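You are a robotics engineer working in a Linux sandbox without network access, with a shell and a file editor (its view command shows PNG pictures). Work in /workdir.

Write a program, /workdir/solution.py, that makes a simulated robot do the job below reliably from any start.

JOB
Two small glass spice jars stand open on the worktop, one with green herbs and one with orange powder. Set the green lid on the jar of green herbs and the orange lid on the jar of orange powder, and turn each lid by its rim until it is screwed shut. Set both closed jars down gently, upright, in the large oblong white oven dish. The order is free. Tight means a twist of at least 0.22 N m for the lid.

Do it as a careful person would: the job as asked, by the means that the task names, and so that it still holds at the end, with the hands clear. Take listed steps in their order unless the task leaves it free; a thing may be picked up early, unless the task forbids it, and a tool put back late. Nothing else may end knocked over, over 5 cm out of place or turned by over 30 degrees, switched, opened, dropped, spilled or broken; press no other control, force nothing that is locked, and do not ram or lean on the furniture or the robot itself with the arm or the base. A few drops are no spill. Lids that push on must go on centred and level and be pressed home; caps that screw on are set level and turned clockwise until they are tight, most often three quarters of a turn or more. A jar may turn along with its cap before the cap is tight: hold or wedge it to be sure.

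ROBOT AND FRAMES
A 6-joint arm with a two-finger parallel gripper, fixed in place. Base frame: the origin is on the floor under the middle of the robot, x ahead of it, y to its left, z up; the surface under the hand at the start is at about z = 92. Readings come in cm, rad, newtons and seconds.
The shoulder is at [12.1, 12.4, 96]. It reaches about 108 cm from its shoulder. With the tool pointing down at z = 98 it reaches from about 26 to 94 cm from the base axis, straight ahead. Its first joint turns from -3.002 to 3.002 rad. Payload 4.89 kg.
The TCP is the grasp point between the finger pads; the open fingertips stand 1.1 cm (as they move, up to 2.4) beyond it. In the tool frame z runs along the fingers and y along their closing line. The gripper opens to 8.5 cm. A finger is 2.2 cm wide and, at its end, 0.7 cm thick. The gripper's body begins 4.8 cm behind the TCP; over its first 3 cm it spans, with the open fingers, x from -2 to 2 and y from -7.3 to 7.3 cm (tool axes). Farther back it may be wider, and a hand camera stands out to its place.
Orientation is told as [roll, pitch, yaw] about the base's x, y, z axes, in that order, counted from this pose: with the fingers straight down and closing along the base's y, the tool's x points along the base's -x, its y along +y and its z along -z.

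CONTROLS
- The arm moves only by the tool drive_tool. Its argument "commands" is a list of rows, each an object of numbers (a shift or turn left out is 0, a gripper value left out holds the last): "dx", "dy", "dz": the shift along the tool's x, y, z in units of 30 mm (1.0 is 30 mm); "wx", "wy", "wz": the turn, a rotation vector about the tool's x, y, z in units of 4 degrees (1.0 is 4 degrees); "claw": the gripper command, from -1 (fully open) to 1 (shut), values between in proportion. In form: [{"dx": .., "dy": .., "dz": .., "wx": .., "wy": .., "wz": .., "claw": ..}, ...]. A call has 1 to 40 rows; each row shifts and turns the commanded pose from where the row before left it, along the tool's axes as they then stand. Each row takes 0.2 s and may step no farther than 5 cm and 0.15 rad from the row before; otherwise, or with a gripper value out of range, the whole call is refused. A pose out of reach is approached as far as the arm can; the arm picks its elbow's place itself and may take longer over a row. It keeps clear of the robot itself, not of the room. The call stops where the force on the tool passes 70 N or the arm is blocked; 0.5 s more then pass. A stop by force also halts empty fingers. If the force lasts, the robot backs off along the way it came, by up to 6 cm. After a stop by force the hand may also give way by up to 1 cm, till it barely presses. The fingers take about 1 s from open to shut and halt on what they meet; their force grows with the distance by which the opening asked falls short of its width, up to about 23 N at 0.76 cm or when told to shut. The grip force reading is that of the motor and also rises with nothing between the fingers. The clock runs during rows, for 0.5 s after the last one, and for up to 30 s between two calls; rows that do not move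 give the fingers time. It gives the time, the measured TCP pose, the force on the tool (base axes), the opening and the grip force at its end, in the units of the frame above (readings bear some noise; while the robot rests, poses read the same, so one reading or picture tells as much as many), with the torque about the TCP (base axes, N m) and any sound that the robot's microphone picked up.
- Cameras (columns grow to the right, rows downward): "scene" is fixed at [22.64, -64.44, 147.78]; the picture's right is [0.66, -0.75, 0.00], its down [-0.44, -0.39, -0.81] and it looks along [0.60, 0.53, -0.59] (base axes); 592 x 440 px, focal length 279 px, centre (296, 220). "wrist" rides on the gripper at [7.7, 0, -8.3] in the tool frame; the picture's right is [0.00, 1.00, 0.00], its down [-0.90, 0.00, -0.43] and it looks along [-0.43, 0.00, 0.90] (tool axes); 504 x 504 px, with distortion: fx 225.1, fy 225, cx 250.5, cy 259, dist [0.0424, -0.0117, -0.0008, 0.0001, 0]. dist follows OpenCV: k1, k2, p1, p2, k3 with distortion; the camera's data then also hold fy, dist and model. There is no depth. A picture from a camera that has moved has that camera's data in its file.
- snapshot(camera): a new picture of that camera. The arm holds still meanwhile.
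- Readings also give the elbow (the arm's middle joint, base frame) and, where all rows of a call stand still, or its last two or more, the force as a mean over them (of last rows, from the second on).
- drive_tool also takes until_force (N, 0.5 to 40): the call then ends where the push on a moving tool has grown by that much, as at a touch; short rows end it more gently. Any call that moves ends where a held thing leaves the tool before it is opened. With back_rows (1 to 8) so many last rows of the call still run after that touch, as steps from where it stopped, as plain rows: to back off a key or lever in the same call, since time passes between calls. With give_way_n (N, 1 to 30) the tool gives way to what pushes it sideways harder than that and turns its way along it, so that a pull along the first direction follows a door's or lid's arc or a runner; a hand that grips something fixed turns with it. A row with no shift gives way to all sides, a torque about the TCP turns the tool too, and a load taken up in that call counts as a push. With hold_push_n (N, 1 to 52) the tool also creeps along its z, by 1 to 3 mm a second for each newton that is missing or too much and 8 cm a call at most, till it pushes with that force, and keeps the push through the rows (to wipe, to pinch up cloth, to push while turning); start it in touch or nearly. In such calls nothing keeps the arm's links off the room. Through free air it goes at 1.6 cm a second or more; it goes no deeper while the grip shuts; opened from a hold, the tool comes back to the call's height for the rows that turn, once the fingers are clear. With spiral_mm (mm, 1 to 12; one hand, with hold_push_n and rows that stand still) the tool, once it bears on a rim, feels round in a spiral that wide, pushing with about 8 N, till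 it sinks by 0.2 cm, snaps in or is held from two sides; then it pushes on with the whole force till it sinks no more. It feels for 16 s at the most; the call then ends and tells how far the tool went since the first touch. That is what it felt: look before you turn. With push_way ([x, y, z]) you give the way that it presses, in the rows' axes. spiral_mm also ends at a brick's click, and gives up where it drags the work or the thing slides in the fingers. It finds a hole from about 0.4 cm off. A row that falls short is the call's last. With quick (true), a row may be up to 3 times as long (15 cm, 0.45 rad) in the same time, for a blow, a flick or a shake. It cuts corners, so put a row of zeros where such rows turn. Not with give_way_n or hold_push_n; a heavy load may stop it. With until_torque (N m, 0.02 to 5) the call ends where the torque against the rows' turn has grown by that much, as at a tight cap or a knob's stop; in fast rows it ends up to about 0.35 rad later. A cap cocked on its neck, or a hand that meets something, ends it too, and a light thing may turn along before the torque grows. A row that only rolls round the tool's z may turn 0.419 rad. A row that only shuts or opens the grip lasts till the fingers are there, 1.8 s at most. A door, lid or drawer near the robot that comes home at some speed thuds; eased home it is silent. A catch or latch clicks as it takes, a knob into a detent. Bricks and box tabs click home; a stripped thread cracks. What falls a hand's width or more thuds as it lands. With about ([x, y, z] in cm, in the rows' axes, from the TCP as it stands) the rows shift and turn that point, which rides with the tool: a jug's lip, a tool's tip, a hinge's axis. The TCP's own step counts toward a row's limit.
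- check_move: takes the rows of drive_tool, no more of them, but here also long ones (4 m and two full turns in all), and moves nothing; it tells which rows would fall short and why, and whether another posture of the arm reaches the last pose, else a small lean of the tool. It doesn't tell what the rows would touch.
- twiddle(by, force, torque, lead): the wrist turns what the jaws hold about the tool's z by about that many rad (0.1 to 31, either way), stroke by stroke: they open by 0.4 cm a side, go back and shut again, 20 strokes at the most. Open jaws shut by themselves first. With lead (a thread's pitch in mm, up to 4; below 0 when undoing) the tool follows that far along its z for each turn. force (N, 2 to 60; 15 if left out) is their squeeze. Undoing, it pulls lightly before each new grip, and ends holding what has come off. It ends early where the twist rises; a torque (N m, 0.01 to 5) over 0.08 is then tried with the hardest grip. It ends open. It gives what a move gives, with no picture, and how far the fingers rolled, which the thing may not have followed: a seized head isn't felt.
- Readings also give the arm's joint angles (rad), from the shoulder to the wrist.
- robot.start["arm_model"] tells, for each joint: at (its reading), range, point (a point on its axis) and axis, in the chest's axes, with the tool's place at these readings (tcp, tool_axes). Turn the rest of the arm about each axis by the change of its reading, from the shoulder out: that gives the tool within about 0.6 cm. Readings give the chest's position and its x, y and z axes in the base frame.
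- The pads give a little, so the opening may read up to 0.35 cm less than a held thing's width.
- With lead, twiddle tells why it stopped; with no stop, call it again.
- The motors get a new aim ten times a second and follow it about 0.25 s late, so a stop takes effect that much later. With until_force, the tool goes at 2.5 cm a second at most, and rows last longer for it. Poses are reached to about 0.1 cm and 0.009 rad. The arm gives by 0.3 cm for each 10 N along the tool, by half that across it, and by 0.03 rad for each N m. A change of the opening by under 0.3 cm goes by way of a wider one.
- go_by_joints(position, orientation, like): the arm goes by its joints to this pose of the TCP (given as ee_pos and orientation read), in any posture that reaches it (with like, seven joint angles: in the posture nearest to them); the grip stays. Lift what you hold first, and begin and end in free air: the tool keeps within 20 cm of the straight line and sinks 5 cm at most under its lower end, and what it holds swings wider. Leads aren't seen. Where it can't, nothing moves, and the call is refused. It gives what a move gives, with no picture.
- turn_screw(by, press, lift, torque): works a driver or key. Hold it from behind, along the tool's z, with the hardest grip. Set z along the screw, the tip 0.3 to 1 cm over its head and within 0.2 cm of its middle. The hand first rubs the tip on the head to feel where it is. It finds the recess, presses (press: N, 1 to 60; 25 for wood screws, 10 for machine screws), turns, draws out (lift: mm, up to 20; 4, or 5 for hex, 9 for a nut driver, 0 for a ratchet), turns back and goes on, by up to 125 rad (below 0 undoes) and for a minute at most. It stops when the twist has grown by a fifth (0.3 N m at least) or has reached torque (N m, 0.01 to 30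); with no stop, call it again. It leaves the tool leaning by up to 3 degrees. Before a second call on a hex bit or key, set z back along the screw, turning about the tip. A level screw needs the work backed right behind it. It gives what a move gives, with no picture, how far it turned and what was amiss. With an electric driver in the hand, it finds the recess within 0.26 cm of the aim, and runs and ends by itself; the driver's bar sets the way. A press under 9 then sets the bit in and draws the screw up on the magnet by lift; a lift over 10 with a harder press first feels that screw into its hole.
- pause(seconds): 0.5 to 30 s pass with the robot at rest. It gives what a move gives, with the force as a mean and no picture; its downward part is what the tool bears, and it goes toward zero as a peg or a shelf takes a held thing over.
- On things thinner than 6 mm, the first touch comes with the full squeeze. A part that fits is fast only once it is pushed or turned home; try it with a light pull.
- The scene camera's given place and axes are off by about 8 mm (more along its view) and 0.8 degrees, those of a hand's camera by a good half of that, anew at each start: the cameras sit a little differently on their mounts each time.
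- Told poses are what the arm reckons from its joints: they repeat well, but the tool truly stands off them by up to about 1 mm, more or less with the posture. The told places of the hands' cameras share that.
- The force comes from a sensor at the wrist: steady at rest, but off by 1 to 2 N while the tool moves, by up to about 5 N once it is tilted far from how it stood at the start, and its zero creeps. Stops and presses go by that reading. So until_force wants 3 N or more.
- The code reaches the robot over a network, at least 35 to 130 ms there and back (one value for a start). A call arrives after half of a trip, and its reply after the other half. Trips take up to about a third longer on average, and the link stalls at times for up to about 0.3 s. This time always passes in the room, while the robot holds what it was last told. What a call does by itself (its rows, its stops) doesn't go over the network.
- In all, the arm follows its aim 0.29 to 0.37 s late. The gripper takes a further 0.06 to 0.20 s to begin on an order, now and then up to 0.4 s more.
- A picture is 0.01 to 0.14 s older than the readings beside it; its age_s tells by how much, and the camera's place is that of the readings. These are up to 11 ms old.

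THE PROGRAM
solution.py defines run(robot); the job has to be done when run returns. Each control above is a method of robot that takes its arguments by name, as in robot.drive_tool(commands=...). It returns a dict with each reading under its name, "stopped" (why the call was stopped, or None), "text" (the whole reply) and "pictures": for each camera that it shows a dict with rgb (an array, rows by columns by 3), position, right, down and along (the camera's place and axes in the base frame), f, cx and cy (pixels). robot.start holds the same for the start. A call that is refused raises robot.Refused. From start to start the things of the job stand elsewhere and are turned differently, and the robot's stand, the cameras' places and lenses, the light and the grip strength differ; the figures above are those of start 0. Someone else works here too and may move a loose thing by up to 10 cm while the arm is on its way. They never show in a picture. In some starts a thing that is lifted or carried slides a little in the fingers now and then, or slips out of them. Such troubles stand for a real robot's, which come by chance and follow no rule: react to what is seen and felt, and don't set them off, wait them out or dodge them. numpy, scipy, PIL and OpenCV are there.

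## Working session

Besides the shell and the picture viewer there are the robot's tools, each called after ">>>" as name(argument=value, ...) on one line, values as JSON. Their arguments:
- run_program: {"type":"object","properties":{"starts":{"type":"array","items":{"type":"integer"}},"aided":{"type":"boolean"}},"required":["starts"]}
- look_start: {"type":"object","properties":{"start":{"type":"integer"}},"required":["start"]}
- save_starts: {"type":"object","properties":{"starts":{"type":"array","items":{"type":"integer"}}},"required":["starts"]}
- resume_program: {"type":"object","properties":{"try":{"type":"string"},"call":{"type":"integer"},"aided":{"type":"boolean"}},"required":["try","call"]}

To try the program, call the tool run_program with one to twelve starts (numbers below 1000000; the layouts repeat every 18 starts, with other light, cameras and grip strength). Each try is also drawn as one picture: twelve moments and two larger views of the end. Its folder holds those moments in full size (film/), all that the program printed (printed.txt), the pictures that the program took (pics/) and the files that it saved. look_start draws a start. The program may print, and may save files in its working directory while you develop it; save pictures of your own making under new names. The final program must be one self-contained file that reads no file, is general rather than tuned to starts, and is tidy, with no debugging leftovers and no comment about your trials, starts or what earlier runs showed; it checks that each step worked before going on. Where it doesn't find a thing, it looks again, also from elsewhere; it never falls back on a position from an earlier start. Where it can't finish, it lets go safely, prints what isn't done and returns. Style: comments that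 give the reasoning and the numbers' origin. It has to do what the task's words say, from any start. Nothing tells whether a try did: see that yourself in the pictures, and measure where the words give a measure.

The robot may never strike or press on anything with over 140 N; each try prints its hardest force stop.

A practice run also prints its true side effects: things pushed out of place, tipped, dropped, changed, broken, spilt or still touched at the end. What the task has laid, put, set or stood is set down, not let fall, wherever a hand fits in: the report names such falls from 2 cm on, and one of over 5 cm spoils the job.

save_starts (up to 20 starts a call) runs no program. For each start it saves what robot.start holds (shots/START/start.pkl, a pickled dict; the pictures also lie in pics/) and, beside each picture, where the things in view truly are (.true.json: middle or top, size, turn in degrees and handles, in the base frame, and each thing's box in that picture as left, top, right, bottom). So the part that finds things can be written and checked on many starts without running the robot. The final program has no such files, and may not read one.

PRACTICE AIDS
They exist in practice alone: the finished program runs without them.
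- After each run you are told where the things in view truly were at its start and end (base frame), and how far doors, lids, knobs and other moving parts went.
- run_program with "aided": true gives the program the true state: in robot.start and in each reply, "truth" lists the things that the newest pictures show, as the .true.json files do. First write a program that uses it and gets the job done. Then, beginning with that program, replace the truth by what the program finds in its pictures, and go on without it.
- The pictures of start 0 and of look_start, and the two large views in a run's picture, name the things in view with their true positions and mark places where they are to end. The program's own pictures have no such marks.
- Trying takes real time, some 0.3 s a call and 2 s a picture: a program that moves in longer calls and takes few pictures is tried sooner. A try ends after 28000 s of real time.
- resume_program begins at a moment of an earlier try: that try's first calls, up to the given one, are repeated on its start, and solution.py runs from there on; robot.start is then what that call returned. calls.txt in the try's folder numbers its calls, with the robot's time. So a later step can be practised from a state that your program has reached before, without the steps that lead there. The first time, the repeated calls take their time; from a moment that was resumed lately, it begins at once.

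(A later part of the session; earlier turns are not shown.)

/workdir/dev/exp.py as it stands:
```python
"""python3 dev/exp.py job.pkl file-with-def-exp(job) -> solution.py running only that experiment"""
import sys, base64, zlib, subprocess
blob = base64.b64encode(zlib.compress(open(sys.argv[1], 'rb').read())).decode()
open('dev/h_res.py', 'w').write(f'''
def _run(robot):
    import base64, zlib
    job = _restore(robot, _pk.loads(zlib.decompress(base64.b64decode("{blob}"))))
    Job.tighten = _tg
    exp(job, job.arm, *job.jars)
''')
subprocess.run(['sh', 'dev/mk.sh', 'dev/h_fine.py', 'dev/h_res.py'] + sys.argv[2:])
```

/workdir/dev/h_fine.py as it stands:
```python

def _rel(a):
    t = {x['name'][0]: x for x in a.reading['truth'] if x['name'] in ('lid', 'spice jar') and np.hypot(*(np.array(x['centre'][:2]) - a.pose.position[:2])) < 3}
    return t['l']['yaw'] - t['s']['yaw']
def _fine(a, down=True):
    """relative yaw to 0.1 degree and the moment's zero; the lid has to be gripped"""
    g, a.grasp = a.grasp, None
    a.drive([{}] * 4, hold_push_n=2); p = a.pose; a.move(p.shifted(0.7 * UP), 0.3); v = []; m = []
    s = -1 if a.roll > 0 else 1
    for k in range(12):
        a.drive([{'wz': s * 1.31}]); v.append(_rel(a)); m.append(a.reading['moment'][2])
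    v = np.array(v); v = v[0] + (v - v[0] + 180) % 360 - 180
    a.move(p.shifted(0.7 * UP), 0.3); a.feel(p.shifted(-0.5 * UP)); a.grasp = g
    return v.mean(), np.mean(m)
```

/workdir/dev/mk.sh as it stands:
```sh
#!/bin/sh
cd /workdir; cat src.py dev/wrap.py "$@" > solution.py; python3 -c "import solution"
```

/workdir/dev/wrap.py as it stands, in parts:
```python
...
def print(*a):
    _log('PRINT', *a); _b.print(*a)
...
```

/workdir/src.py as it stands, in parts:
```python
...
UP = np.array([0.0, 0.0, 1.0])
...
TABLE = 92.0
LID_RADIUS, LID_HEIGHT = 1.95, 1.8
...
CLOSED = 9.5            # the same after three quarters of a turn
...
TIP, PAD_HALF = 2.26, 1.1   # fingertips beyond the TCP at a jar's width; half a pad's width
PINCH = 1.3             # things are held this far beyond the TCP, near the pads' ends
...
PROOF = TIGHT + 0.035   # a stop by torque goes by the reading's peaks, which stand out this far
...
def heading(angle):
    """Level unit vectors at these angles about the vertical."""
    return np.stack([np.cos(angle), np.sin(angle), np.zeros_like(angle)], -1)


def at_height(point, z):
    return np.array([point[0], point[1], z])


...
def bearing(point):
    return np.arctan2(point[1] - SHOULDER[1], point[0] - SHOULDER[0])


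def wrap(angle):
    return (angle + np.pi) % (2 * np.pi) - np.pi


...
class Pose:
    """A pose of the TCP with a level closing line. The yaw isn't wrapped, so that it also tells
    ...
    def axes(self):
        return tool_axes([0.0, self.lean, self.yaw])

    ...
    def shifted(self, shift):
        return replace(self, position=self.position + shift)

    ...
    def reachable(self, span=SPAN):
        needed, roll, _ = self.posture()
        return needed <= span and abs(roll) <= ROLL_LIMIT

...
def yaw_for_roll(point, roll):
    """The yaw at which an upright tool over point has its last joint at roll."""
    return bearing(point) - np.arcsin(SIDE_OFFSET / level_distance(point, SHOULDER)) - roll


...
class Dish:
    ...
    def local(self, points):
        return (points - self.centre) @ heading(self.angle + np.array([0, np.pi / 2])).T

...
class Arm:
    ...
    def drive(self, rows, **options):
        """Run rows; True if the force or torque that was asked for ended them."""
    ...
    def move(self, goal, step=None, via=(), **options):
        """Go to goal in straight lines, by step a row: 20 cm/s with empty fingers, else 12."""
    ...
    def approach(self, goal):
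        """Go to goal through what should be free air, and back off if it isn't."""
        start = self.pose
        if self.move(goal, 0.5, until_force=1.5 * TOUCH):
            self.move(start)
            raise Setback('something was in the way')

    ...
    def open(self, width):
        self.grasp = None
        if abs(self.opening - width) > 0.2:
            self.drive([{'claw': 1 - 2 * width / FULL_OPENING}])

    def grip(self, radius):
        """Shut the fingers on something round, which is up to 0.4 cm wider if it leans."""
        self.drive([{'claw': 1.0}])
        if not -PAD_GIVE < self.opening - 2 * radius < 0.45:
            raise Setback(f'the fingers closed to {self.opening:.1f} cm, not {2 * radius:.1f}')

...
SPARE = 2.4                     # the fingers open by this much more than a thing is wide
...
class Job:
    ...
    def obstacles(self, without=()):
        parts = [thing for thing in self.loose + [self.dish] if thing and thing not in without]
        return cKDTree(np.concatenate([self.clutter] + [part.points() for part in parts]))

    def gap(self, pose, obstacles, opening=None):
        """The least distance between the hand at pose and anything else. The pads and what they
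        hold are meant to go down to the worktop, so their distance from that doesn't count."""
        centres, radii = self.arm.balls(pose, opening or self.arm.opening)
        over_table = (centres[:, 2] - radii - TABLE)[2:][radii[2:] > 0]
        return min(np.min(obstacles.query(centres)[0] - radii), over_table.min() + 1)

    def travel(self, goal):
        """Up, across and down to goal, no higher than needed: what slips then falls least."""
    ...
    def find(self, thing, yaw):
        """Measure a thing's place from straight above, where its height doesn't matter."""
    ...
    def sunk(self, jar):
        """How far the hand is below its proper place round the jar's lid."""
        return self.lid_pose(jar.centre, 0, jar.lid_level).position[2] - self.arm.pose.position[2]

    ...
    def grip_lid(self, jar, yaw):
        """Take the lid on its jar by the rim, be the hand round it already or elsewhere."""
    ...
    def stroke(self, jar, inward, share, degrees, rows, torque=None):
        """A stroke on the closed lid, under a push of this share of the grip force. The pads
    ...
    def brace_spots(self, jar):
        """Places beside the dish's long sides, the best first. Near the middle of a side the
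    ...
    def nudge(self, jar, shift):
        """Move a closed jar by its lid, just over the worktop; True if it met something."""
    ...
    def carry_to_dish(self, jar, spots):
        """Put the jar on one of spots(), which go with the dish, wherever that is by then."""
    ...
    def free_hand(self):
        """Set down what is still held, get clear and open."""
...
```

```bash
cd /workdir && cat dev/res.py; ls runs/072_start200/*.pkl | grep job; ls runs/072_start207/*.pkl | grep job; grep -n "STATE\|PRINT\|> tighten" runs/072_start207/log.txt | cut -c1-150; ls runs/071_start200; cat runs/071_start200/printed.txt; tail -5 runs/071_start200/calls.txt
```

```text
"""python3 dev/res.py job_N.pkl 'code run with job before the loop' -> builds solution.py"""
import sys, base64, zlib, subprocess
blob = base64.b64encode(zlib.compress(open(sys.argv[1], 'rb').read())).decode()
code = sys.argv[2] if len(sys.argv) > 2 else 'pass'
open('dev/h_res.py', 'w').write(f'''
def _run(robot):
    import base64, zlib
    job = _restore(robot, _pk.loads(zlib.decompress(base64.b64decode("{blob}"))))
    job.survey = lambda: None
    O, G = job.jars
    exec({code!r}, globals(), locals())
    try:
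        job.do()
    except (Setback, Stuck) as trouble:
        print(f'Stopping: {{trouble}}.')
    job.retire()
    job.report()
''')
subprocess.run(['sh', 'dev/mk.sh', 'dev/h_res.py'] + sys.argv[3:])
runs/072_start200/job_118.pkl
runs/072_start200/job_21.pkl
runs/072_start200/job_256.pkl
runs/072_start200/job_309.pkl
runs/072_start200/job_407.pkl
runs/072_start200/job_545.pkl
runs/072_start200/job_586.pkl
runs/072_start200/job_595.pkl
runs/072_start207/job_110.pkl
runs/072_start207/job_202.pkl
runs/072_start207/job_22.pkl
runs/072_start207/job_243.pkl
runs/072_start207/job_340.pkl
runs/072_start207/job_432.pkl
runs/072_start207/job_473.pkl
runs/072_start207/job_482.pkl
25: STATE 22
97: > tighten <jar of orange powder [59.04 -6.57 97.2 ] ax[0. 0. 1.]> [[1.10,23,2],[1.25,23,2],[1.30,23,2]]
146: PRINT [o 256 False G24]
147: STATE 110
215:  > tighten <jar of orange powder [ 54.41 -28.18  97.2 ] ax[-0. -0.  1.]> [[1.30,23,2],[1.40,23,2],[1.35,12,8]] [-0.99 -0.15  0.  ]
273:  PRINT [o 258 True G22]
274: STATE 202
342: STATE 243
417: > tighten <jar of green herbs [ 64.35 -18.37  97.2 ] ax[0. 0. 1.]> [[1.10,23,2],[1.25,23,2],[1.30,23,2]]
472: PRINT [g 258 False G24]
473: STATE 340
541:  > tighten <jar of green herbs [ 53.48 -27.66  97.2 ] ax[0. 0. 1.]> [[1.30,23,2],[1.40,23,2],[1.35,12,8]] [-0.99 -0.17  0.  ]
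599:  PRINT [g 259 True G24]
600: STATE 432
668: STATE 473
689: STATE 482
690: PRINT The jar of orange powder is done.
691: PRINT The jar of green herbs is done.
calls.txt
film
film.png
pics
printed.txt
solution.py
The jar of orange powder is NOT DONE: its lid was not felt to take 0.22 N m.
The jar of green herbs is NOT DONE: its lid was not felt to take 0.22 N m.
559 933.9 s snapshot
560 938.2 s drive_tool
561 938.3 s snapshot
562 942.6 s drive_tool
563 942.7 s snapshot
```

```bash
cd /workdir && cat > dev/e5.py <<'E'

def exp(job, a, O, G):
    job.free_hand()
    job.carry_to_dish(O, lambda: job.brace_spots(O))
    inward = -np.sign(job.dish.local(O.centre)[1]) * heading(job.dish.angle + np.pi / 2)
    job.nudge(O, 3 * inward)
    V = [(1.35, 6, 10), (1.25, 6, 5), (1.35, 6, 4), (1.3, 8.5, 4), (1.25, 12, 4), (1.35, 12, 3)]
    R = {v: [] for v in V}
    for k in range(7):
        for v in V:
            O.shoved = 0; c = O.centre
            ok = job.stroke(O, inward, *v, PROOF)
            R[v].append((ok, bool(a.reading['stopped']), job.sunk(O), np.linalg.norm(O.centre - c), a.twist))
    for v in V: print(v, np.mean(R[v], 0).round(2), [int(r[0]) for r in R[v]])
    job.free_hand()
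E
python3 dev/exp.py runs/072_start200/job_118.pkl dev/e5.py
```

```text
(no output)
```

>>> resume_program(try="072_start200", call=118, aided=true)

```text
start 200: the program ran to its end; ended at 661 s after 281 calls; force stops 0; side effects: none; picture: runs/075_start200/film.png
truly, at the start (base frame, cm): spice jar middle [84.5, -17.0, 97.0], turned 89.0 degrees; spice jar middle [56.4, -5.4, 97.0], turned -127.0 degrees; oven dish middle [52.1, -35.4, 95.0], turned -93.0 degrees; lid middle [65.0, 9.9, 92.9], turned -45.0 degrees
truly, at the end (base frame, cm): spice jar middle [84.5, -17.0, 97.0], turned 89.0 degrees; spice jar middle [63.5, -40.6, 97.0], turned -146.0 degrees; oven dish middle [50.6, -34.9, 95.0], turned -93.0 degrees; lid middle [63.5, -40.6, 101.5], turned -55.0 degrees; sweet pepper tuna can ring pull middle [81.0, -56.8, 100.4], turned to -0.0 degrees (shut 0.0, open 95.0); sweet pepper tuna can lid middle [81.8, -57.1, 100.2], turned -51.0 degrees; ring-pull sweet pepper tuna can middle [81.8, -57.1, 98.4], turned -51.0 degrees; ring-pull hot pepper tuna can middle [81.9, -57.1, 94.1], turned -47.0 degrees; unsalted corn tuna can lid middle [88.2, -61.3, 95.9], turned -49.0 degrees; measuring jug middle [94.9, -29.6, 98.3], turned -51.0 degrees; ring-pull unsalted corn tuna can middle [88.2, -61.3, 94.1], turned -49.0 degrees; grey bowl middle [97.8, -51.1, 94.8], turned -45.0 degrees; white ramekin middle [86.3, -71.4, 93.8], turned -45.0 degrees; lid middle [81.3, -6.3, 92.9], turned -45.0 degrees; cutlery drawer middle [71.0, -13.8, 76.6], slid to 0.0 (shut 0.0, open 40.0)
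truly, parts that move: cutlery drawer slides from 0 (shut) to 400 (open) mm: 0 at the start, 0 to 0 on the way, 0 at the end; sweet pepper tuna can ring pull turns from 0 (shut) to 95 (open) degrees: -0 at the start, -0 to -0 on the way, -0 at the end
(1.35, 6, 10) [0.57 0.71 0.92 0.12 0.05] [1, 0, 0, 1, 0, 1, 1]
(1.25, 6, 5) [0.29 0.29 0.5  0.14 0.11] [0, 1, 1, 0, 0, 0, 0]
(1.35, 6, 4) [0.   0.14 1.07 0.13 0.12] [0, 0, 0, 0, 0, 0, 0]
(1.3, 8.5, 4) [0.71 0.71 0.4  0.13 0.03] [1, 1, 0, 0, 1, 1, 1]
(1.25, 12, 4) [0.43 0.43 0.5  0.14 0.09] [1, 0, 0, 1, 0, 0, 1]
(1.35, 12, 3) [0.   0.   0.77 0.12 0.15] [0, 0, 0, 0, 0, 0, 0]
```

```bash
cd /workdir && cat > dev/e6.py <<'E'

def exp(job, a, O, G):
    job.free_hand()
    # unbraced, on the worktop: the torque that can be held is 0.0068 * (push + 1.3)
    job.grip_lid(O, yaw_for_roll(O.centre, -1.8))
    for share in (0.9, 1.1, 1.3):
        R = []
        for k in range(8):
            ok = job.stroke(O, np.zeros(3), share, 8.5, 4, PROOF)
            R.append((ok, bool(a.reading['stopped']), job.sunk(O), a.twist, a.reading['ft_force'][2]))
        print('free', share, np.mean(R, 0).round(2), [int(r[0]) for r in R])
    job.free_hand()
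    job.carry_to_dish(O, lambda: job.brace_spots(O))
    inward = -np.sign(job.dish.local(O.centre)[1]) * heading(job.dish.angle + np.pi / 2)
    job.nudge(O, 3 * inward)
    V = [(1.3, 8.5, 4), (1.35, 6, 10), (1.3, 8.5, 6), (0.8, 8.5, 4)]
    R = {v: [] for v in V}
    rng = np.random.default_rng(1)
    for k in range(9):
        for i in rng.permutation(len(V)):
            v = V[i]
            O.shoved = 0; c = O.centre
            ok = job.stroke(O, inward, *v, PROOF)
            R[v].append((ok, bool(a.reading['stopped']), job.sunk(O), np.linalg.norm(O.centre - c), a.twist))
    for v in V: print(v, np.mean(R[v], 0).round(2), [int(r[0]) for r in R[v]])
    job.free_hand()
E
python3 dev/exp.py runs/072_start200/job_118.pkl dev/e6.py
```

```text
(no output)
```

>>> resume_program(try="072_start200", call=118, aided=true)

```text
start 200: the program ran to its end; ended at 843 s after 367 calls; force stops 0; side effects: none; picture: runs/076_start200/film.png
truly, at the start (base frame, cm): spice jar middle [84.5, -17.0, 97.0], turned 89.0 degrees; spice jar middle [56.4, -5.4, 97.0], turned -127.0 degrees; oven dish middle [52.1, -35.4, 95.0], turned -93.0 degrees; lid middle [65.0, 9.9, 92.9], turned -45.0 degrees
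truly, at the end (base frame, cm): spice jar middle [84.5, -17.0, 97.0], turned 89.0 degrees; spice jar middle [62.7, -39.0, 97.0], turned 116.0 degrees; oven dish middle [49.7, -34.6, 95.0], turned -91.0 degrees; lid middle [62.7, -39.0, 101.5], turned -151.0 degrees; sweet pepper tuna can ring pull middle [81.0, -56.8, 100.4], turned to -0.0 degrees (shut 0.0, open 95.0); sweet pepper tuna can lid middle [81.8, -57.1, 100.2], turned -51.0 degrees; ring-pull sweet pepper tuna can middle [81.8, -57.1, 98.4], turned -51.0 degrees; ring-pull hot pepper tuna can middle [81.9, -57.1, 94.1], turned -47.0 degrees; measuring jug middle [94.9, -29.6, 98.3], turned -51.0 degrees; unsalted corn tuna can lid middle [88.2, -61.3, 95.9], turned -49.0 degrees; ring-pull unsalted corn tuna can middle [88.2, -61.3, 94.1], turned -49.0 degrees; grey bowl middle [97.8, -51.1, 94.8], turned -45.0 degrees; lid middle [81.3, -6.3, 92.9], turned -45.0 degrees; cutlery drawer middle [71.0, -13.8, 76.6], slid to 0.0 (shut 0.0, open 40.0); white ramekin middle [86.3, -71.4, 93.8], turned -45.0 degrees
truly, parts that move: cutlery drawer slides from 0 (shut) to 400 (open) mm: 0 at the start, 0 to 0 on the way, 0 at the end; sweet pepper tuna can ring pull turns from 0 (shut) to 95 (open) degrees: -0 at the start, -0 to -0 on the way, -0 at the end
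free 0.9 [ 0.    0.    0.06  0.13 19.08] [0, 0, 0, 0, 0, 0, 0, 0]
free 1.1 [ 0.    0.    0.19  0.15 24.24] [0, 0, 0, 0, 0, 0, 0, 0]
free 1.3 [ 0.    0.    0.75  0.14 25.5 ] [0, 0, 0, 0, 0, 0, 0, 0]
(1.3, 8.5, 4) [0.11 0.11 0.75 0.17 0.13] [0, 0, 0, 0, 0, 1, 0, 0, 0]
(1.35, 6, 10) [0.22 0.67 1.34 0.12 0.06] [1, 0, 0, 1, 0, 0, 0, 0, 0]
(1.3, 8.5, 6) [0.33 0.33 0.71 0.12 0.11] [1, 0, 0, 1, 0, 0, 1, 0, 0]
(0.8, 8.5, 4) [0.   0.   0.18 0.14 0.12] [0, 0, 0, 0, 0, 0, 0, 0, 0]
```

```bash
cd /workdir && grep -l "twiddle" dev/*.py runs/*/solution.py | head; echo ---; grep -l "push_way" dev/*.py runs/*/solution.py | head; echo ---; grep -l "about=" dev/*.py runs/*/solution.py | head; echo ---; grep -n "lean\|pitch" dev/x*.py dev/t*.py dev/e[123]*.py | cut -c1-200 | head -30; ls *.md *.txt 2>/dev/null
```

```text
---
---
---
```

```bash
cd /workdir && cat > dev/e7.py <<'E'

def exp(job, a, O, G):
    job.free_hand()
    for deg in (0, -45, -65):
        lean = np.radians(deg); yaw = bearing(O.centre) + 0.2
        a.open(2 * LID_RADIUS + SPARE); job.find(O, yaw)
        drop = (TIP - PINCH) * np.cos(lean) + PAD_HALF * abs(np.sin(lean))
        pinch = at_height(O.centre, TABLE + CLOSED - LID_HEIGHT / 2 + 0.3 + drop)
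        pose = Pose(pinch, yaw, lean); pose = pose.shifted(-PINCH * pose.axes[:, 2])
        print(deg, 'reach', pose.reachable(), 'gap', round(job.gap(pose, job.obstacles([O]), 6.3), 1))
        job.travel(pose.shifted(4 * UP)); a.approach(pose)
        a.drive([{}] * 4); f0 = np.array(a.reading['ft_force']); m0 = np.array(a.reading['moment'])
        a.grip(LID_RADIUS); g = a.squeeze; z0 = a.pose.position[2]
        way = (a.pose.axes.T @ -UP).tolist(); out = []
        for share in (1.0, 1.3, 1.5, 1.7, 1.9, 2.1):
            a.drive([{}] * 5, hold_push_n=float(share * g), push_way=way)
            F = np.array(a.reading['ft_force']) - f0
            out.append((share, round(F[2] / g, 2), round(np.hypot(*F[:2]), 1), round(z0 - a.pose.position[2], 2), a.opening))
            if z0 - a.pose.position[2] > 0.9: break
        print(deg, 'G', g, 'f0', f0, 'm0', m0, out)
        a.drive([{}] * 5, hold_push_n=2, push_way=way)
        a.open(2 * LID_RADIUS + SPARE); a.move(a.pose.shifted(5 * UP), 1.0)
    job.free_hand()
E
python3 dev/exp.py runs/072_start200/job_118.pkl dev/e7.py
```

```text
(no output)
```

>>> resume_program(try="072_start200", call=118, aided=true)

```text
start 200: the program crashed; ended at 220 s after 12 calls; force stops 0; side effects: spice jar/cap is still touched; picture: runs/077_start200/film.png
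truly, at the start (base frame, cm): spice jar middle [84.5, -17.0, 97.0], turned 89.0 degrees; spice jar middle [56.4, -5.4, 97.0], turned -127.0 degrees; oven dish middle [52.1, -35.4, 95.0], turned -93.0 degrees; lid middle [65.0, 9.9, 92.9], turned -45.0 degrees
truly, at the end (base frame, cm): spice jar middle [84.5, -17.0, 97.0], turned 89.0 degrees; spice jar middle [57.2, -5.9, 97.0], turned -169.0 degrees; oven dish middle [52.1, -35.4, 95.0], turned -93.0 degrees; lid middle [57.2, -5.9, 101.5], turned -75.0 degrees; lid middle [81.3, -6.3, 92.9], turned -45.0 degrees; cutlery drawer middle [71.0, -13.8, 76.6], slid to 0.0 (shut 0.0, open 40.0)
truly, parts that move: cutlery drawer slides from 0 (shut) to 400 (open) mm: 0 at the start, 0 to 0 on the way, 0 at the end
0 reach True gap 8.5
Traceback (most recent call last):
  File "solution.py", line 1550, in run
    try: _run(_Robot(robot))
         ~~~~^^^^^^^^^^^^^^^
  File "solution.py", line 1604, in _run
    exp(job, job.arm, *job.jars)
    ~~~^^^^^^^^^^^^^^^^^^^^^^^^^
  File "solution.py", line 1620, in exp
    a.drive([{}] * 5, hold_push_n=float(share * g), push_way=way)
    ~~~~~~~^^^^^^^^^^^^^^^^^^^^^^^^^^^^^^^^^^^^^^^^^^^^^^^^^^^^^^
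  File "solution.py", line 611, in drive
    self.reading = self.robot.drive_tool(commands=rows, **options)
                   ~~~~~~~~~~~~~~~~~~~~~^^^^^^^^^^^^^^^^^^^^^^^^^^
  File "solution.py", line 1545, in drive_tool
    _log(f"#{_S['calls']}", len(commands), *(f'{a[:7]}={b:.2f}' for a, b in k.items()), 't', l['time'], *l['ee_pos'], 'o', *l['orientation'], 'F', *l['ft_force'], 'M', *l['moment'], 'op', l['opening'], l['finger_force'], 'j6', l['joint angles'][-1], (l['stopped'] or '').replace('stopped in row ', 'STOP').replace('the ', '')[:22], *ex, *(' '.join(map(str, t)) for t in tr))
    ~~~~^^^^^^^^^^^^^^^^^^^^^^^^^^^^^^^^^^^^^^^^^^^^^^^^^^^^^^^^^^^^^^^^^^^^^^^^^^^^^^^^^^^^^^^^^^^^^^^^^^^^^^^^^^^^^^^^^^^^^^^^^^^^^^^^^^^^^^^^^^^^^^^^^^^^^^^^^^^^^^^^^^^^^^^^^^^^^^^^^^^^^^^^^^^^^^^^^^^^^^^^^^^^^^^^^^^^^^^^^^^^^^^^^^^^^^^^^^^^^^^^^^^^^^^^^^^^^^^^^^^^^^^^^^^^^^^^^^^^^^^^^^^^^^^^^^^^^^^^^^^^^^^^^^^^^^^^^^^^^^^^^^^^^^^^^^^^^^^^^^^^^^^^^^^^^^^^^^^^^^^^^^^^^^
  File "solution.py", line 1545, in <genexpr>
    _log(f"#{_S['calls']}", len(commands), *(f'{a[:7]}={b:.2f}' for a, b in k.items()), 't', l['time'], *l['ee_pos'], 'o', *l['orientation'], 'F', *l['ft_force'], 'M', *l['moment'], 'op', l['opening'], l['finger_force'], 'j6', l['joint angles'][-1], (l['stopped'] or '').replace('stopped in row ', 'STOP').replace('the ', '')[:22], *ex, *(' '.join(map(str, t)) for t in tr))
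                                                       ^^^^^^^
TypeError: unsupported format string passed to list.__format__
```

```bash
cd /workdir && python3 - <<'E'
s=open('dev/wrap.py').read()
s=s.replace("*(f'{a[:7]}={b:.2f}' for a, b in k.items())","*(f'{a[:7]}={b:.2f}' for a, b in k.items() if not isinstance(b, list))")
open('dev/wrap.py','w').write(s)
E
python3 dev/exp.py runs/072_start200/job_118.pkl dev/e7.py
```

```text
(no output)
```

>>> resume_program(try="072_start200", call=118, aided=true)

```text
start 200: the program ran to its end; ended at 276 s after 48 calls; force stops 0; side effects: none; picture: runs/078_start200/film.png
truly, at the start (base frame, cm): spice jar middle [84.5, -17.0, 97.0], turned 89.0 degrees; spice jar middle [56.4, -5.4, 97.0], turned -127.0 degrees; oven dish middle [52.1, -35.4, 95.0], turned -93.0 degrees; lid middle [65.0, 9.9, 92.9], turned -45.0 degrees
truly, at the end (base frame, cm): spice jar middle [84.5, -17.0, 97.0], turned 89.0 degrees; spice jar middle [57.1, -6.0, 97.0], turned -168.0 degrees; oven dish middle [52.1, -35.4, 95.0], turned -93.0 degrees; lid middle [57.1, -6.0, 101.5], turned -74.0 degrees; lid middle [81.3, -6.3, 92.9], turned -45.0 degrees; cutlery drawer middle [71.0, -13.8, 76.6], slid to 0.0 (shut 0.0, open 40.0)
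truly, parts that move: cutlery drawer slides from 0 (shut) to 400 (open) mm: 0 at the start, 0 to 0 on the way, 0 at the end
0 reach True gap 8.5
0 G 21.7 f0 [0.1 0.  0.5] m0 [0.02 0.02 0.  ] [(1.0, np.float64(0.94), np.float64(3.2), np.float64(0.03), 3.84), (1.3, np.float64(1.22), np.float64(3.3), np.float64(0.06), 3.84), (1.5, np.float64(1.25), np.float64(2.7), np.float64(0.51), 3.84), (1.7, np.float64(1.23), np.float64(3.1), np.float64(1.43), 3.84)]
-45 reach True gap 8.5
-45 G 21.4 f0 [-0.9 -0.4  0.1] m0 [ 0.08 -0.18  0.01] [(1.0, np.float64(0.96), np.float64(1.9), np.float64(0.04), 3.88), (1.3, np.float64(1.23), np.float64(2.5), np.float64(0.06), 3.88), (1.5, np.float64(1.36), np.float64(2.4), np.float64(0.38), 3.88), (1.7, np.float64(1.33), np.float64(1.6), np.float64(1.17), 3.84)]
-65 reach True gap 6.7
-65 G 22.2 f0 [-1.5  0.5  0. ] m0 [ 0.03 -0.23 -0.11] [(1.0, np.float64(0.86), np.float64(3.2), np.float64(0.04), 3.88), (1.3, np.float64(1.26), np.float64(2.4), np.float64(0.11), 3.88), (1.5, np.float64(1.35), np.float64(2.4), np.float64(0.31), 3.88), (1.7, np.float64(1.35), np.float64(1.3), np.float64(0.97), 3.84)]
```

```bash
cd /workdir && for f in dev/e1.py dev/e2.py dev/e3.py; do echo "## $f"; cat $f; done; grep -l "_fine(a" runs/*/solution.py | head -20; for d in $(grep -l "def exp" runs/*/solution.py | xargs -n1 dirname | head -12); do echo "## $d"; cut -c1-260 $d/printed.txt | head -14; done
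```

```text
## dev/e1.py

def exp(job, a, O, G):
    ref, _ = _fine(a); print('ref', ref)
    def fine(tag):
        x, _ = _fine(a); O.centre = at_height(a.pose.position, O.centre[2]); print(tag, round((ref - x) % 360, 1), end=' | ') if 0 else print(tag, round((ref - x) % 360, 1))
    O.turned = 0; O.centre = at_height(a.pose.position, O.centre[2])
    job.run_down(O)
    for k in range(4):
        for s in BRISK_STROKES: job.stroke(O, *s)
        job.grip_lid(O, yaw_for_roll(O.centre, -1.8)); fine('unbraced')
    job.free_hand()
## dev/e2.py

def exp(job, a, O, G):
    ref = 120.0
    def fine(tag):
        x, _ = _fine(a); O.centre = at_height(a.pose.position, O.centre[2]); print(tag, round((ref - x) % 360, 1))
    O.centre = at_height(a.pose.position, O.centre[2])
    for k in range(4):
        try:
            job.free_hand(); job.set_upright(O)
            job.brace(O)
        except Setback as s:
            print(s); continue
        job.grip_lid(O, yaw_for_roll(O.centre, -1.8))
        inward = -np.sign(job.dish.local(O.centre)[1]) * heading(job.dish.angle + np.pi / 2)
        a.move(a.pose.shifted(0.3 * UP - 1.0 * inward))
        fine('braced')
    job.free_hand()
## dev/e3.py
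def exp(job, a, O, G):
    a.grasp = None
    G.centre = at_height(a.pose.position, 97.0); G.count_lid(True)
    job.loosen(G); _show(a, 'loosened')
    a.open(5.3)
    rng = np.random.default_rng(1); out = []
    for z in np.arange(101.5, 99.2, -0.02):
        c = np.array(_tr(a)['s']['centre'])
        a.move(Pose(at_height(c, z), yaw_for_roll(c, -2.2 + rng.uniform(-0.3, 0.3))))
        a.drive([{'claw': 1.0}]); c = np.array(_tr(a)['l']['centre']); op = a.opening; z = a.pose.position[2]
        a.drive([{'claw': claw(5.2)}]); l = _tr(a)['l']
        moved = level_distance(np.array(l['centre']), c); stuck = moved > 0.25 or l['tilt'] > 2
        out.append((round(z, 2), op, bool(stuck)))
        if stuck:
            a.drive([{'claw': 1.0}]); a.drive([{'claw': claw(a.opening - 0.4)}]); a.drive([{}] * 4, hold_push_n=22); a.drive([{}] * 4, hold_push_n=2); a.open(5.3); _show(a, f'fixed {z:.2f}')
    print([o for o in out if o[2]], out[::12])
runs/021_start36/solution.py
runs/022_start36/solution.py
runs/023_start36/solution.py
runs/024_start36/solution.py
runs/025_start36/solution.py
runs/026_start36/solution.py
runs/027_start36/solution.py
runs/028_start36/solution.py
runs/029_start36/solution.py
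runs/030_start36/solution.py
runs/031_start36/solution.py
runs/032_start36/solution.py
runs/033_start14/solution.py
runs/034_start14/solution.py
runs/053_start58/solution.py
runs/053_start61/solution.py
runs/054_start54/solution.py
runs/055_start54/solution.py
runs/056_start54/solution.py
runs/059_start57/solution.py
## runs/054_start54
ref 120.0
unbraced 252.2
unbraced 252.3
unbraced 252.8
unbraced 254.0
## runs/055_start54
Traceback (most recent call last):
  File "solution.py", line 1443, in run
    try: _run(_Robot(robot))
         ~~~~^^^^^^^^^^^^^^^
  File "solution.py", line 1497, in _run
    exp(job, job.arm, *job.jars)
    ~~~^^^^^^^^^^^^^^^^^^^^^^^^^
  File "solution.py", line 1506, in exp
    job.brace(O)
    ~~~~~~~~~^^^
## runs/056_start54
braced 256.2
braced 257.6
the jar of orange powder has slid in the fingers
braced 258.0
## runs/059_start57
start op 3.83 G 26.6 z 102.91 F [-0.4, 0.0, -0.2] (array([ 0.06, -0.01, -1.21]), -30.0, 0)
3.4 op 3.83 G 11.8 z 102.91 F [-0.3, 0.1, -0.3] (array([ 0.06, -0.01, -1.21]), -30.0, 0)
3.75 op 3.99 G 5.5 z 102.9 F [-0.3, -0.1, -0.2] (array([ 0.05, -0.12, -1.  ]), -30.0, 7)
4.1 op 4.16 G 0.1 z 102.9 F [-0.1, 0.0, 0.2] (array([ 0.15, -0.12, -1.  ]), -30.0, 6)
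4.5 op 4.55 G 0.1 z 102.9 F [-0.1, -0.3, 0.1] (array([ 0.34, -0.02, -1.1 ]), -30.0, 5)
5.0 op 5.05 G 0.0 z 102.9 F [-0.3, -0.2, 0.1] (array([ 0.54,  0.18, -1.1 ]), -30.0, 4)
5.5 op 5.54 G 0.0 z 102.87 F [-0.5, -0.3, -0.8] (array([ 0.74,  0.28, -1.07]), -30.0, 4)
6.5 op 6.57 G 0.3 z 102.87 F [-0.1, -0.3, 0.1] (array([ 1.14,  0.57, -0.97]), -30.0, 7)
## runs/060_start57
light op 3.83 G 11.2 z 102.91 F -0.3 -0.1 -0.2 (array([ 0.06, -0.01, -1.21]), -30.0, 0) 0
push op 3.83 G 12.0 z 102.71 F -1.7 0.9 16.4 (array([ 0.03, -0.09, -1.01]), -30.0, 0) 0
push op 3.8 G 12.0 z 102.31 F -1.6 0.2 16.3 (array([ 0.  , -0.08, -0.61]), -30.0, 0) 0
push op 3.8 G 11.2 z 101.88 F -1.7 -1.4 16.0 (array([ 0.01,  0.01, -0.18]), -30.0, 0) 0
ease op 3.8 G 10.5 z 101.89 F -0.4 -1.3 0.7 (array([ 0.01, -0.06, -0.09]), -30.0, 0) 0
open op 5.54 G 0.1 z 101.79 F -0.5 -0.1 0.2 (array([ 0.  , -0.04, -0.09]), -30.0, 0) 0
wait op 5.54 G 0.0 z 101.79 F -0.5 -0.2 0.1 (array([ 0.  , -0.04, -0.09]), -30.0, 0) 0
## runs/061_start57
fixed 2.07 op 5.05 G 0.1 z 101.73 F -0.3 0.3 0.1 (array([ 0.12,  0.32, -0.23]), 77.0, 0) 0
fixed 2.09 op 5.05 G 0.0 z 101.74 F -0.1 0.0 0.1 (array([-0.21, -0.16, -0.24]), 77.0, 0) 0
fixed 2.03 op 5.08 G 0.2 z 101.72 F -0.2 -0.2 0.2 (array([ 0.15,  0.18, -0.22]), 77.0, 0) 0
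fixed 2.10 op 5.02 G 0.2 z 101.86 F -0.3 -0.1 -0.1 (array([-0.56, -0.24, -0.36]), 79.0, 0) 0
fixed 2.02 op 4.95 G 0.0 z 101.82 F 0.2 0.0 -0.1 (array([ 0.37,  0.17, -0.32]), 78.0, 0) 0
fixed 2.09 op 5.05 G 0.1 z 101.71 F -0.2 -0.3 0.1 (array([-0.15, -0.21, -0.21]), 79.0, 0) 0
1.71 1.74 1.74 1.77 1.78 1.81 1.81 1.82 1.82 1.85 1.85 1.86 1.86 1.87 1.87 1.87 1.89 1.89 1.89 1.9 1.91 1.92 1.93 1.93 1.94 1.94 1.95 1.96 1.96 1.96 1.96 1.97 1.97 1.99 1.99 1.99 2.01 2.02 2.02* 2.03 2.03* 2.04 2.07 2.07 2.07* 2.08 2.08 2.09 2.09 2.09 2.09* 2.
## runs/063_start57
loosened op 5.54 G 0.2 z 102.02 F -0.3 0.0 0.1 (array([ 0.01, -0.05, -0.32]), -30.0, 0) 0
fixed 101.08 op 5.35 G 0.1 z 100.99 F -0.2 0.0 0.1 (array([-0.45,  0.03,  0.71]), -27.0, 0) 0
fixed 101.10 op 5.28 G 0.0 z 101.07 F -0.1 -0.1 -0.2 (array([ 0.04, -0.04,  0.63]), -25.0, 0) 0
fixed 101.12 op 5.28 G 0.1 z 101.03 F -0.2 -0.1 0.1 (array([-0.14, -0.02,  0.67]), -25.0, 0) 0
fixed 101.16 op 5.28 G 0.0 z 100.97 F -0.5 0.1 0.3 (array([ 0.36, -0.09,  0.73]), -24.0, 0) 0
[(np.float64(101.08), 4.29, True), (np.float64(101.1), 4.16, True), (np.float64(101.12), 4.22, True), (np.float64(101.16), 4.19, True)] [(np.float64(101.55), 3.83, False), (np.float64(101.32), 4.09, False), (np.float64(101.0), 4.22, False), (np.float64(100.83)
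## runs/073_start200
Traceback (most recent call last):
  File "solution.py", line 1545, in run
    try: _run(_Robot(robot))
         ~~~~^^^^^^^^^^^^^^^
  File "solution.py", line 1599, in _run
    exp(job, job.arm, *job.jars)
    ~~~^^^^^^^^^^^^^^^^^^^^^^^^^
  File "solution.py", line 1613, in exp
    job.free_hand(); job.search_dish(); job.fetch(O)
                                        ~~~~~~~~~^^^
## runs/074_start200
table 20 Mz [0.11 0.14 0.1  0.08 0.12 0.12 0.12 0.12] mean [ 0.11 19.95  1.15] ratio 0.0053 sunk 0.08 [0] [ -1.63 -13.66]
table 24 Mz [0.11 0.16 0.15 0.11 0.14 0.19 0.13 0.14] mean [ 0.14 23.65  0.89] ratio 0.0061 sunk 0.36 [0] [ -1.71 -13.69]
floor 20 Mz [0.07 0.09 0.13 0.1  0.12 0.12 0.1  0.11] mean [ 0.11 19.88  1.4 ] ratio 0.0056 sunk -0.01 [0] [-5.25 -0.11]
floor 24 Mz [0.12 0.12 0.13 0.12 0.12 0.13 0.15 0.12] mean [ 0.13 23.22  0.74] ratio 0.0057 sunk 0.14 [0] [-5.23 -0.11]
True
wall 24 Mz [0.14 0.1  0.1  0.14 0.18 0.17 0.17 0.21] mean [ 0.16 23.25  4.13] ratio 0.007 sunk 0.03 [2] [-5.23  7.84]
wall 24 Mz [0.13 0.12 0.12 0.18 0.13 0.14 0.13 0.09] mean [ 0.13 22.35  5.45] ratio 0.0057 sunk 0.77 [7] [-5.39  8.45]
True
corner 24 Mz [0.09 0.08 0.06 0.15 0.12 0.2  0.06 0.11] mean [ 0.12 22.18  5.46] ratio 0.0054 sunk 0.23 [7] [11.26  8.48]
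corner 24 Mz [0.09 0.14 0.13 0.12 0.11 0.15 0.12 0.1 ] mean [ 0.12 20.87  2.8 ] ratio 0.0056 sunk 0.71 [14] [11.57  8.74]
Traceback (most recent call last):
## runs/075_start200
(1.35, 6, 10) [0.57 0.71 0.92 0.12 0.05] [1, 0, 0, 1, 0, 1, 1]
(1.25, 6, 5) [0.29 0.29 0.5  0.14 0.11] [0, 1, 1, 0, 0, 0, 0]
(1.35, 6, 4) [0.   0.14 1.07 0.13 0.12] [0, 0, 0, 0, 0, 0, 0]
(1.3, 8.5, 4) [0.71 0.71 0.4  0.13 0.03] [1, 1, 0, 0, 1, 1, 1]
(1.25, 12, 4) [0.43 0.43 0.5  0.14 0.09] [1, 0, 0, 1, 0, 0, 1]
(1.35, 12, 3) [0.   0.   0.77 0.12 0.15] [0, 0, 0, 0, 0, 0, 0]
## runs/076_start200
free 0.9 [ 0.    0.    0.06  0.13 19.08] [0, 0, 0, 0, 0, 0, 0, 0]
free 1.1 [ 0.    0.    0.19  0.15 24.24] [0, 0, 0, 0, 0, 0, 0, 0]
free 1.3 [ 0.    0.    0.75  0.14 25.5 ] [0, 0, 0, 0, 0, 0, 0, 0]
(1.3, 8.5, 4) [0.11 0.11 0.75 0.17 0.13] [0, 0, 0, 0, 0, 1, 0, 0, 0]
(1.35, 6, 10) [0.22 0.67 1.34 0.12 0.06] [1, 0, 0, 1, 0, 0, 0, 0, 0]
(1.3, 8.5, 6) [0.33 0.33 0.71 0.12 0.11] [1, 0, 0, 1, 0, 0, 1, 0, 0]
(0.8, 8.5, 4) [0.   0.   0.18 0.14 0.12] [0, 0, 0, 0, 0, 0, 0, 0, 0]
## runs/077_start200
0 reach True gap 8.5
Traceback (most recent call last):
  File "solution.py", line 1550, in run
    try: _run(_Robot(robot))
         ~~~~^^^^^^^^^^^^^^^
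  File "solution.py", line 1604, in _run
    exp(job, job.arm, *job.jars)
    ~~~^^^^^^^^^^^^^^^^^^^^^^^^^
  File "solution.py", line 1620, in exp
    a.drive([{}] * 5, hold_push_n=float(share * g), push_way=way)
```

```bash
cd /workdir && for n in 021 022 023 024 025 026 027 028 029 030 031 032 033 034; do d=$(ls -d runs/${n}_*); echo "## $d"; cut -c1-330 $d/printed.txt | head -14; done
```

```text
## runs/021_start36
(252, 0)
 (256, 0) F [ 1.6  2.5 23.9] Mz 0.18 z 103.13 op 3.88
 (256, 1) F [ 1.7  0.8 24. ] Mz 0.14 z 103.1 op 3.88
 (256, 0) F [ 3.   2.1 24.2] Mz 0.25 z 103.08 op 3.88
FINE 256.33 Mz0 0.0
## runs/022_start36
(252, 0)
 (259, 0) F [ 4.3  1.2 27.4] Mz 0.25 z 103.07 op 3.88
 (259, 0) F [ 3.2  2.5 29.4] Mz 0.21 z 102.99 op 3.88
 (259, 0) F [ 2.9  2.7 29.3] Mz 0.18 z 102.91 op 3.88
FINE 258.75 Mz0 -0.04
## runs/023_start36
 (258, 0) F [ 0.6 -1.4 24.2] Mz 0.18 z 102.95 op 3.88
 (258, 0) F [ 0.4 -1.  24.4] Mz 0.2 z 102.78 op 3.88
 (258, 0) F [ 0.5 -0.8 24.8] Mz 0.17 z 102.47 op 3.88
FINE 258.0 Mz0 0.0
## runs/024_start36
pushed 22 21.5 103.17 23x3 (258, 0) F [-1.  -1.6 23.2] Mz 0.19 z 103.12 op 3.88
pushed 24 22.4 103.2 23x3 (257, 0) F [-1.  -0.3 21.2] Mz 0.17 z 103.09 op 3.88
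pushed 26 25.1 103.2 23x3 (258, 0) F [-1.3 -0.2 23.4] Mz 0.17 z 103.1 op 3.88
pushed 28 27.0 103.13 23x3 (258, 0) F [-2.4 -1.1 21.8] Mz 0.17 z 102.71 op 3.88
pushed 30 28.6 103.15 23x3 (258, 0) F [-0.3 -0.6 26.3] Mz 0.19 z 102.96 op 3.88
pushed 32 30.8 103.13 23x3 (259, 0) F [-1.   0.6 24.9] Mz 0.17 z 102.47 op 3.88
pushed 34 31.6 103.13 23x3 (260, 0) F [-1.5 -0.3 25.7] Mz 0.19 z 102.45 op 3.91
pushed 36 28.2 102.86 23x3 (261, 0) F [-0.7 -0.7 30.9] Mz 0.22 z 102.34 op 3.84
pushed 40 28.4 102.85 23x3 (260, 0) F [-0.7 -0.9 24.3] Mz 0.15 z 101.62 op 3.84
FINE 260.58 Mz0 -0.01
## runs/025_start36
pushed 28 27.2 103.15 3x6 (254, 0) F [ 0.7 -1.1 28.8] Mz 0.18 z 103.15 op 3.88
pushed 28 26.2 102.97 6x5 (254, 0) F [ 0.  -0.9 26.1] Mz 0.18 z 102.96 op 3.88
pushed 28 27.0 103.2 10x4 (254, 0) F [ 0.  -0.6 26.6] Mz 0.18 z 103.16 op 3.91
pushed 28 26.6 103.17 14x4 (254, 0) F [-0.4 -1.2 26.3] Mz 0.19 z 103.12 op 3.88
pushed 28 27.4 103.01 18x4 (254, 0) F [-0.1 -1.6 26.5] Mz 0.2 z 102.98 op 3.88
pushed 28 26.8 103.17 23x4 (254, 0) F [ 0.2 -1.  26.9] Mz 0.1 z 103.12 op 3.88
pushed 28 27.0 103.09 23x4 (255, 0) F [-0.4 -0.6 26.8] Mz 0.2 z 102.99 op 3.91
pushed 28 26.6 103.16 23x4 (255, 0) F [-0.9 -1.2 26.3] Mz 0.09 z 103.13 op 3.84
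FINE 254.08 Mz0 0.0
## runs/026_start36
22 5 0 from 252 to (252, 0) Mz 0.12 dt 5.3 turn 115 z 102.84
22 5 0 from 234 to (251, 0) Mz 0.17 dt 5.4 turn 114 z 103.12
22 14 0 from 224 to (254, 0) Mz 0.13 dt 2.3 turn 112 z 103.16
22 14 0 from 254 to (254, 0) Mz 0.16 dt 2.4 turn 112 z 103.04
22 14 0.1 from 254 to (254, 0) Mz -0.01 dt 0.9 turn 2 z 103.09
22 14 0.1 from 254 to (253, 0) Mz -0.01 dt 0.9 turn 2 z 103.16
22 23 0 from 254 to (254, 0) Mz 0.15 dt 1.9 turn 114 z 103.11
22 23 0 from 254 to (254, 0) Mz 0.15 dt 1.9 turn 114 z 103.14
22 23 0 from 254 to (254, 0) Mz 0.17 dt 1.8 turn 114 z 103.16
22 23 0.1 from 253 to (254, 0) Mz 0.0 dt 0.9 turn 3 z 103.14
28 23 0 from 254 to (254, 0) Mz 0.11 dt 2.2 turn 115 z 103.14
28 23 0 from 254 to (254, 0) Mz 0.18 dt 1.9 turn 115 z 102.87
28 14 0 from 254 to (254, 0) Mz 0.2 dt 2.4 turn 111 z 102.99
28 14 0 from 254 to (255, 0) Mz 0.21 dt 2.3 turn 111 z 103.12
## runs/027_start36
(183, 1) None 196.00886171425464 [1.6, 0.7, 12.0] [75.06, -2.27, 103.2]
 (255, 0) F [-0.2 -0.8 26.5] Mz 0.2 z 102.95 op 3.88
2.662
FINE 254.75 Mz0 0.0
## runs/028_start36
(198, 1) None 209.7598487973944 [0.1, 0.7, 11.6] [75.0, -2.29, 103.15]
 (253, 0) F [ 0.1 -0.3 25.8] Mz 0.18 z 102.94 op 3.88
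2.492
FINE 253.42 Mz0 0.0
## runs/029_start36
(171, 0) None 182.08598729257562 [-0.8, 0.3, 12.8] [75.07, -2.24, 103.17]
 (253, 0) F [-0.3 -1.7 25.2] Mz 0.22 z 102.94 op 3.88
2.286
FINE 253.67 Mz0 -0.01
## runs/030_start36
(250, 0)
pushed 24 23.0 103.04 23x2 (254, 0) F [ 0.1 -0.3 19.9] Mz 0.17 z 102.92 op 3.88
pushed 24 22.8 103.17 23x2 (255, 0) F [-1.2 -1.2 22.4] Mz 0.16 z 103.12 op 3.88
pushed 28 27.0 103.0 23x2 (258, 0) F [ 0.3 -1.1 23.7] Mz 0.15 z 102.72 op 3.88
pushed 28 26.9 103.17 23x2 (258, 0) F [ 0.4 -1.1 22.5] Mz 0.19 z 102.91 op 3.91
pushed 30 28.8 103.24 23x2 (258, 0) F [-1.4 -1.7 26.8] Mz 0.18 z 103.0 op 3.88
pushed 32 31.2 103.13 23x2 (259, 0) F [-1.4 -0.8 27.4] Mz 0.23 z 102.86 op 3.88
pushed 34 26.8 102.97 23x2 (260, 0) F [-0.2 -1.2 26.4] Mz 0.18 z 102.54 op 3.91
FINE 259.33 Mz0 -0.01
## runs/031_start36
(252, 0)
pushed 24 23.5 103.32 23x2 (258, 0) F [ 1.1 -2.1 22.3] Mz 0.14 z 103.17 op 3.91
pushed 24 23.3 103.18 23x2 (258, 0) F [-2.  -0.7 23.1] Mz 0.14 z 103.11 op 3.88
pushed 28 26.8 103.15 23x2 (259, 0) F [-0.4  0.3 24.7] Mz 0.2 z 103.03 op 3.88
pushed 28 27.5 103.23 23x2 (259, 0) F [-1.1  0.6 25. ] Mz 0.19 z 103.1 op 3.88
pushed 30 29.1 103.22 23x2 (260, 0) F [ 0.8 -0.4 26.4] Mz 0.19 z 103.02 op 3.91
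pushed 32 30.2 103.12 23x2 (260, 0) F [-1.6  0.5 29.4] Mz 0.25 z 102.9 op 3.84
pushed 34 30.8 103.13 23x2 (260, 0) F [-1.2 -0.6 27.3] Mz 0.19 z 102.72 op 3.91
FINE 259.5 Mz0 0.0
## runs/032_start36
(254, 0)
pushed 28 26.5 103.02 23x2 (255, 0) F [-0.4 -0.6 24.9] Mz 0.18 z 102.78 op 3.91
pushed 28 26.9 103.18 23x2 (255, 0) F [-0.3 -0.4 27. ] Mz 0.2 z 103.15 op 3.88
pushed 28 26.5 103.15 23x1 (255, 0) F [ 0.3 -1.7 27.1] Mz 0.2 z 103.12 op 3.84
pushed 28 26.6 103.18 23x1 (255, 0) F [-0.3 -1.3 28.6] Mz 0.21 z 103.17 op 3.88
pushed 32 29.9 102.98 23x2 (256, 0) F [-0.4 -0.8 30.1] Mz 0.21 z 102.89 op 3.88
pushed 32 25.7 102.93 23x2 (255, 0) F [ 0.6 -0.4 23.8] Mz 0.15 z 102.53 op 3.91
pushed 34 31.0 103.2 23x2 (255, 0) F [-1.5 -1.  29.6] Mz 0.23 z 102.89 op 3.84
FINE 255.0 Mz0 -0.01
## runs/033_start14
(250, 0)
24 23x2 (256, 0) F [-1.2 -1.1 23.9] Mz 0.18 z 103.11 op 3.88
24 23x2 (259, 0) F [-0.7  1.2 24.6] Mz 0.19 z 103.14 op 3.85
28 23x2 (259, 0) F [-2.8 -0.1 27.4] Mz 0.23 z 103.11 op 3.88
28 23x2 (259, 0) F [ 0.2  1.4 26.9] Mz 0.2 z 103.17 op 3.92
30 23x2 (260, 0) F [-2.4  1.1 29.6] Mz 0.26 z 103.09 op 3.92
260:0.0 259:0.22 260:0.21 260:0.2 260:0.3 261:0.21 261:0.23 261:0.26 262:0.26 261:0.3 262:0.27 262:0.26 262:0.27 262:0.29
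## runs/034_start14
(250, 0)
28 3x8 (253, 0) F [-1.3 -0.6 27.8] Mz 0.19 z 103.1 op 3.88
28 8x5 (255, 0) F [-2.7 -0.5 27.2] Mz 0.22 z 103.2 op 3.88
28 23x2 (258, 0) F [ 0.1 -1.1 26.8] Mz 0.16 z 103.19 op 3.88
28 23x2 (259, 0) F [-1.1 -1.  27.7] Mz 0.19 z 103.13 op 3.92
30 23x2 (259, 0) F [-1.5 -0.3 28.6] Mz 0.22 z 103.09 op 3.88
260:0.11 260:0.17 260:0.23 260:0.25 260:0.18 260:0.25 261:0.27 261:0.23 261:0.25 262:0.28 263:0.28 262:0.26 263:0.26 263:0.34
```

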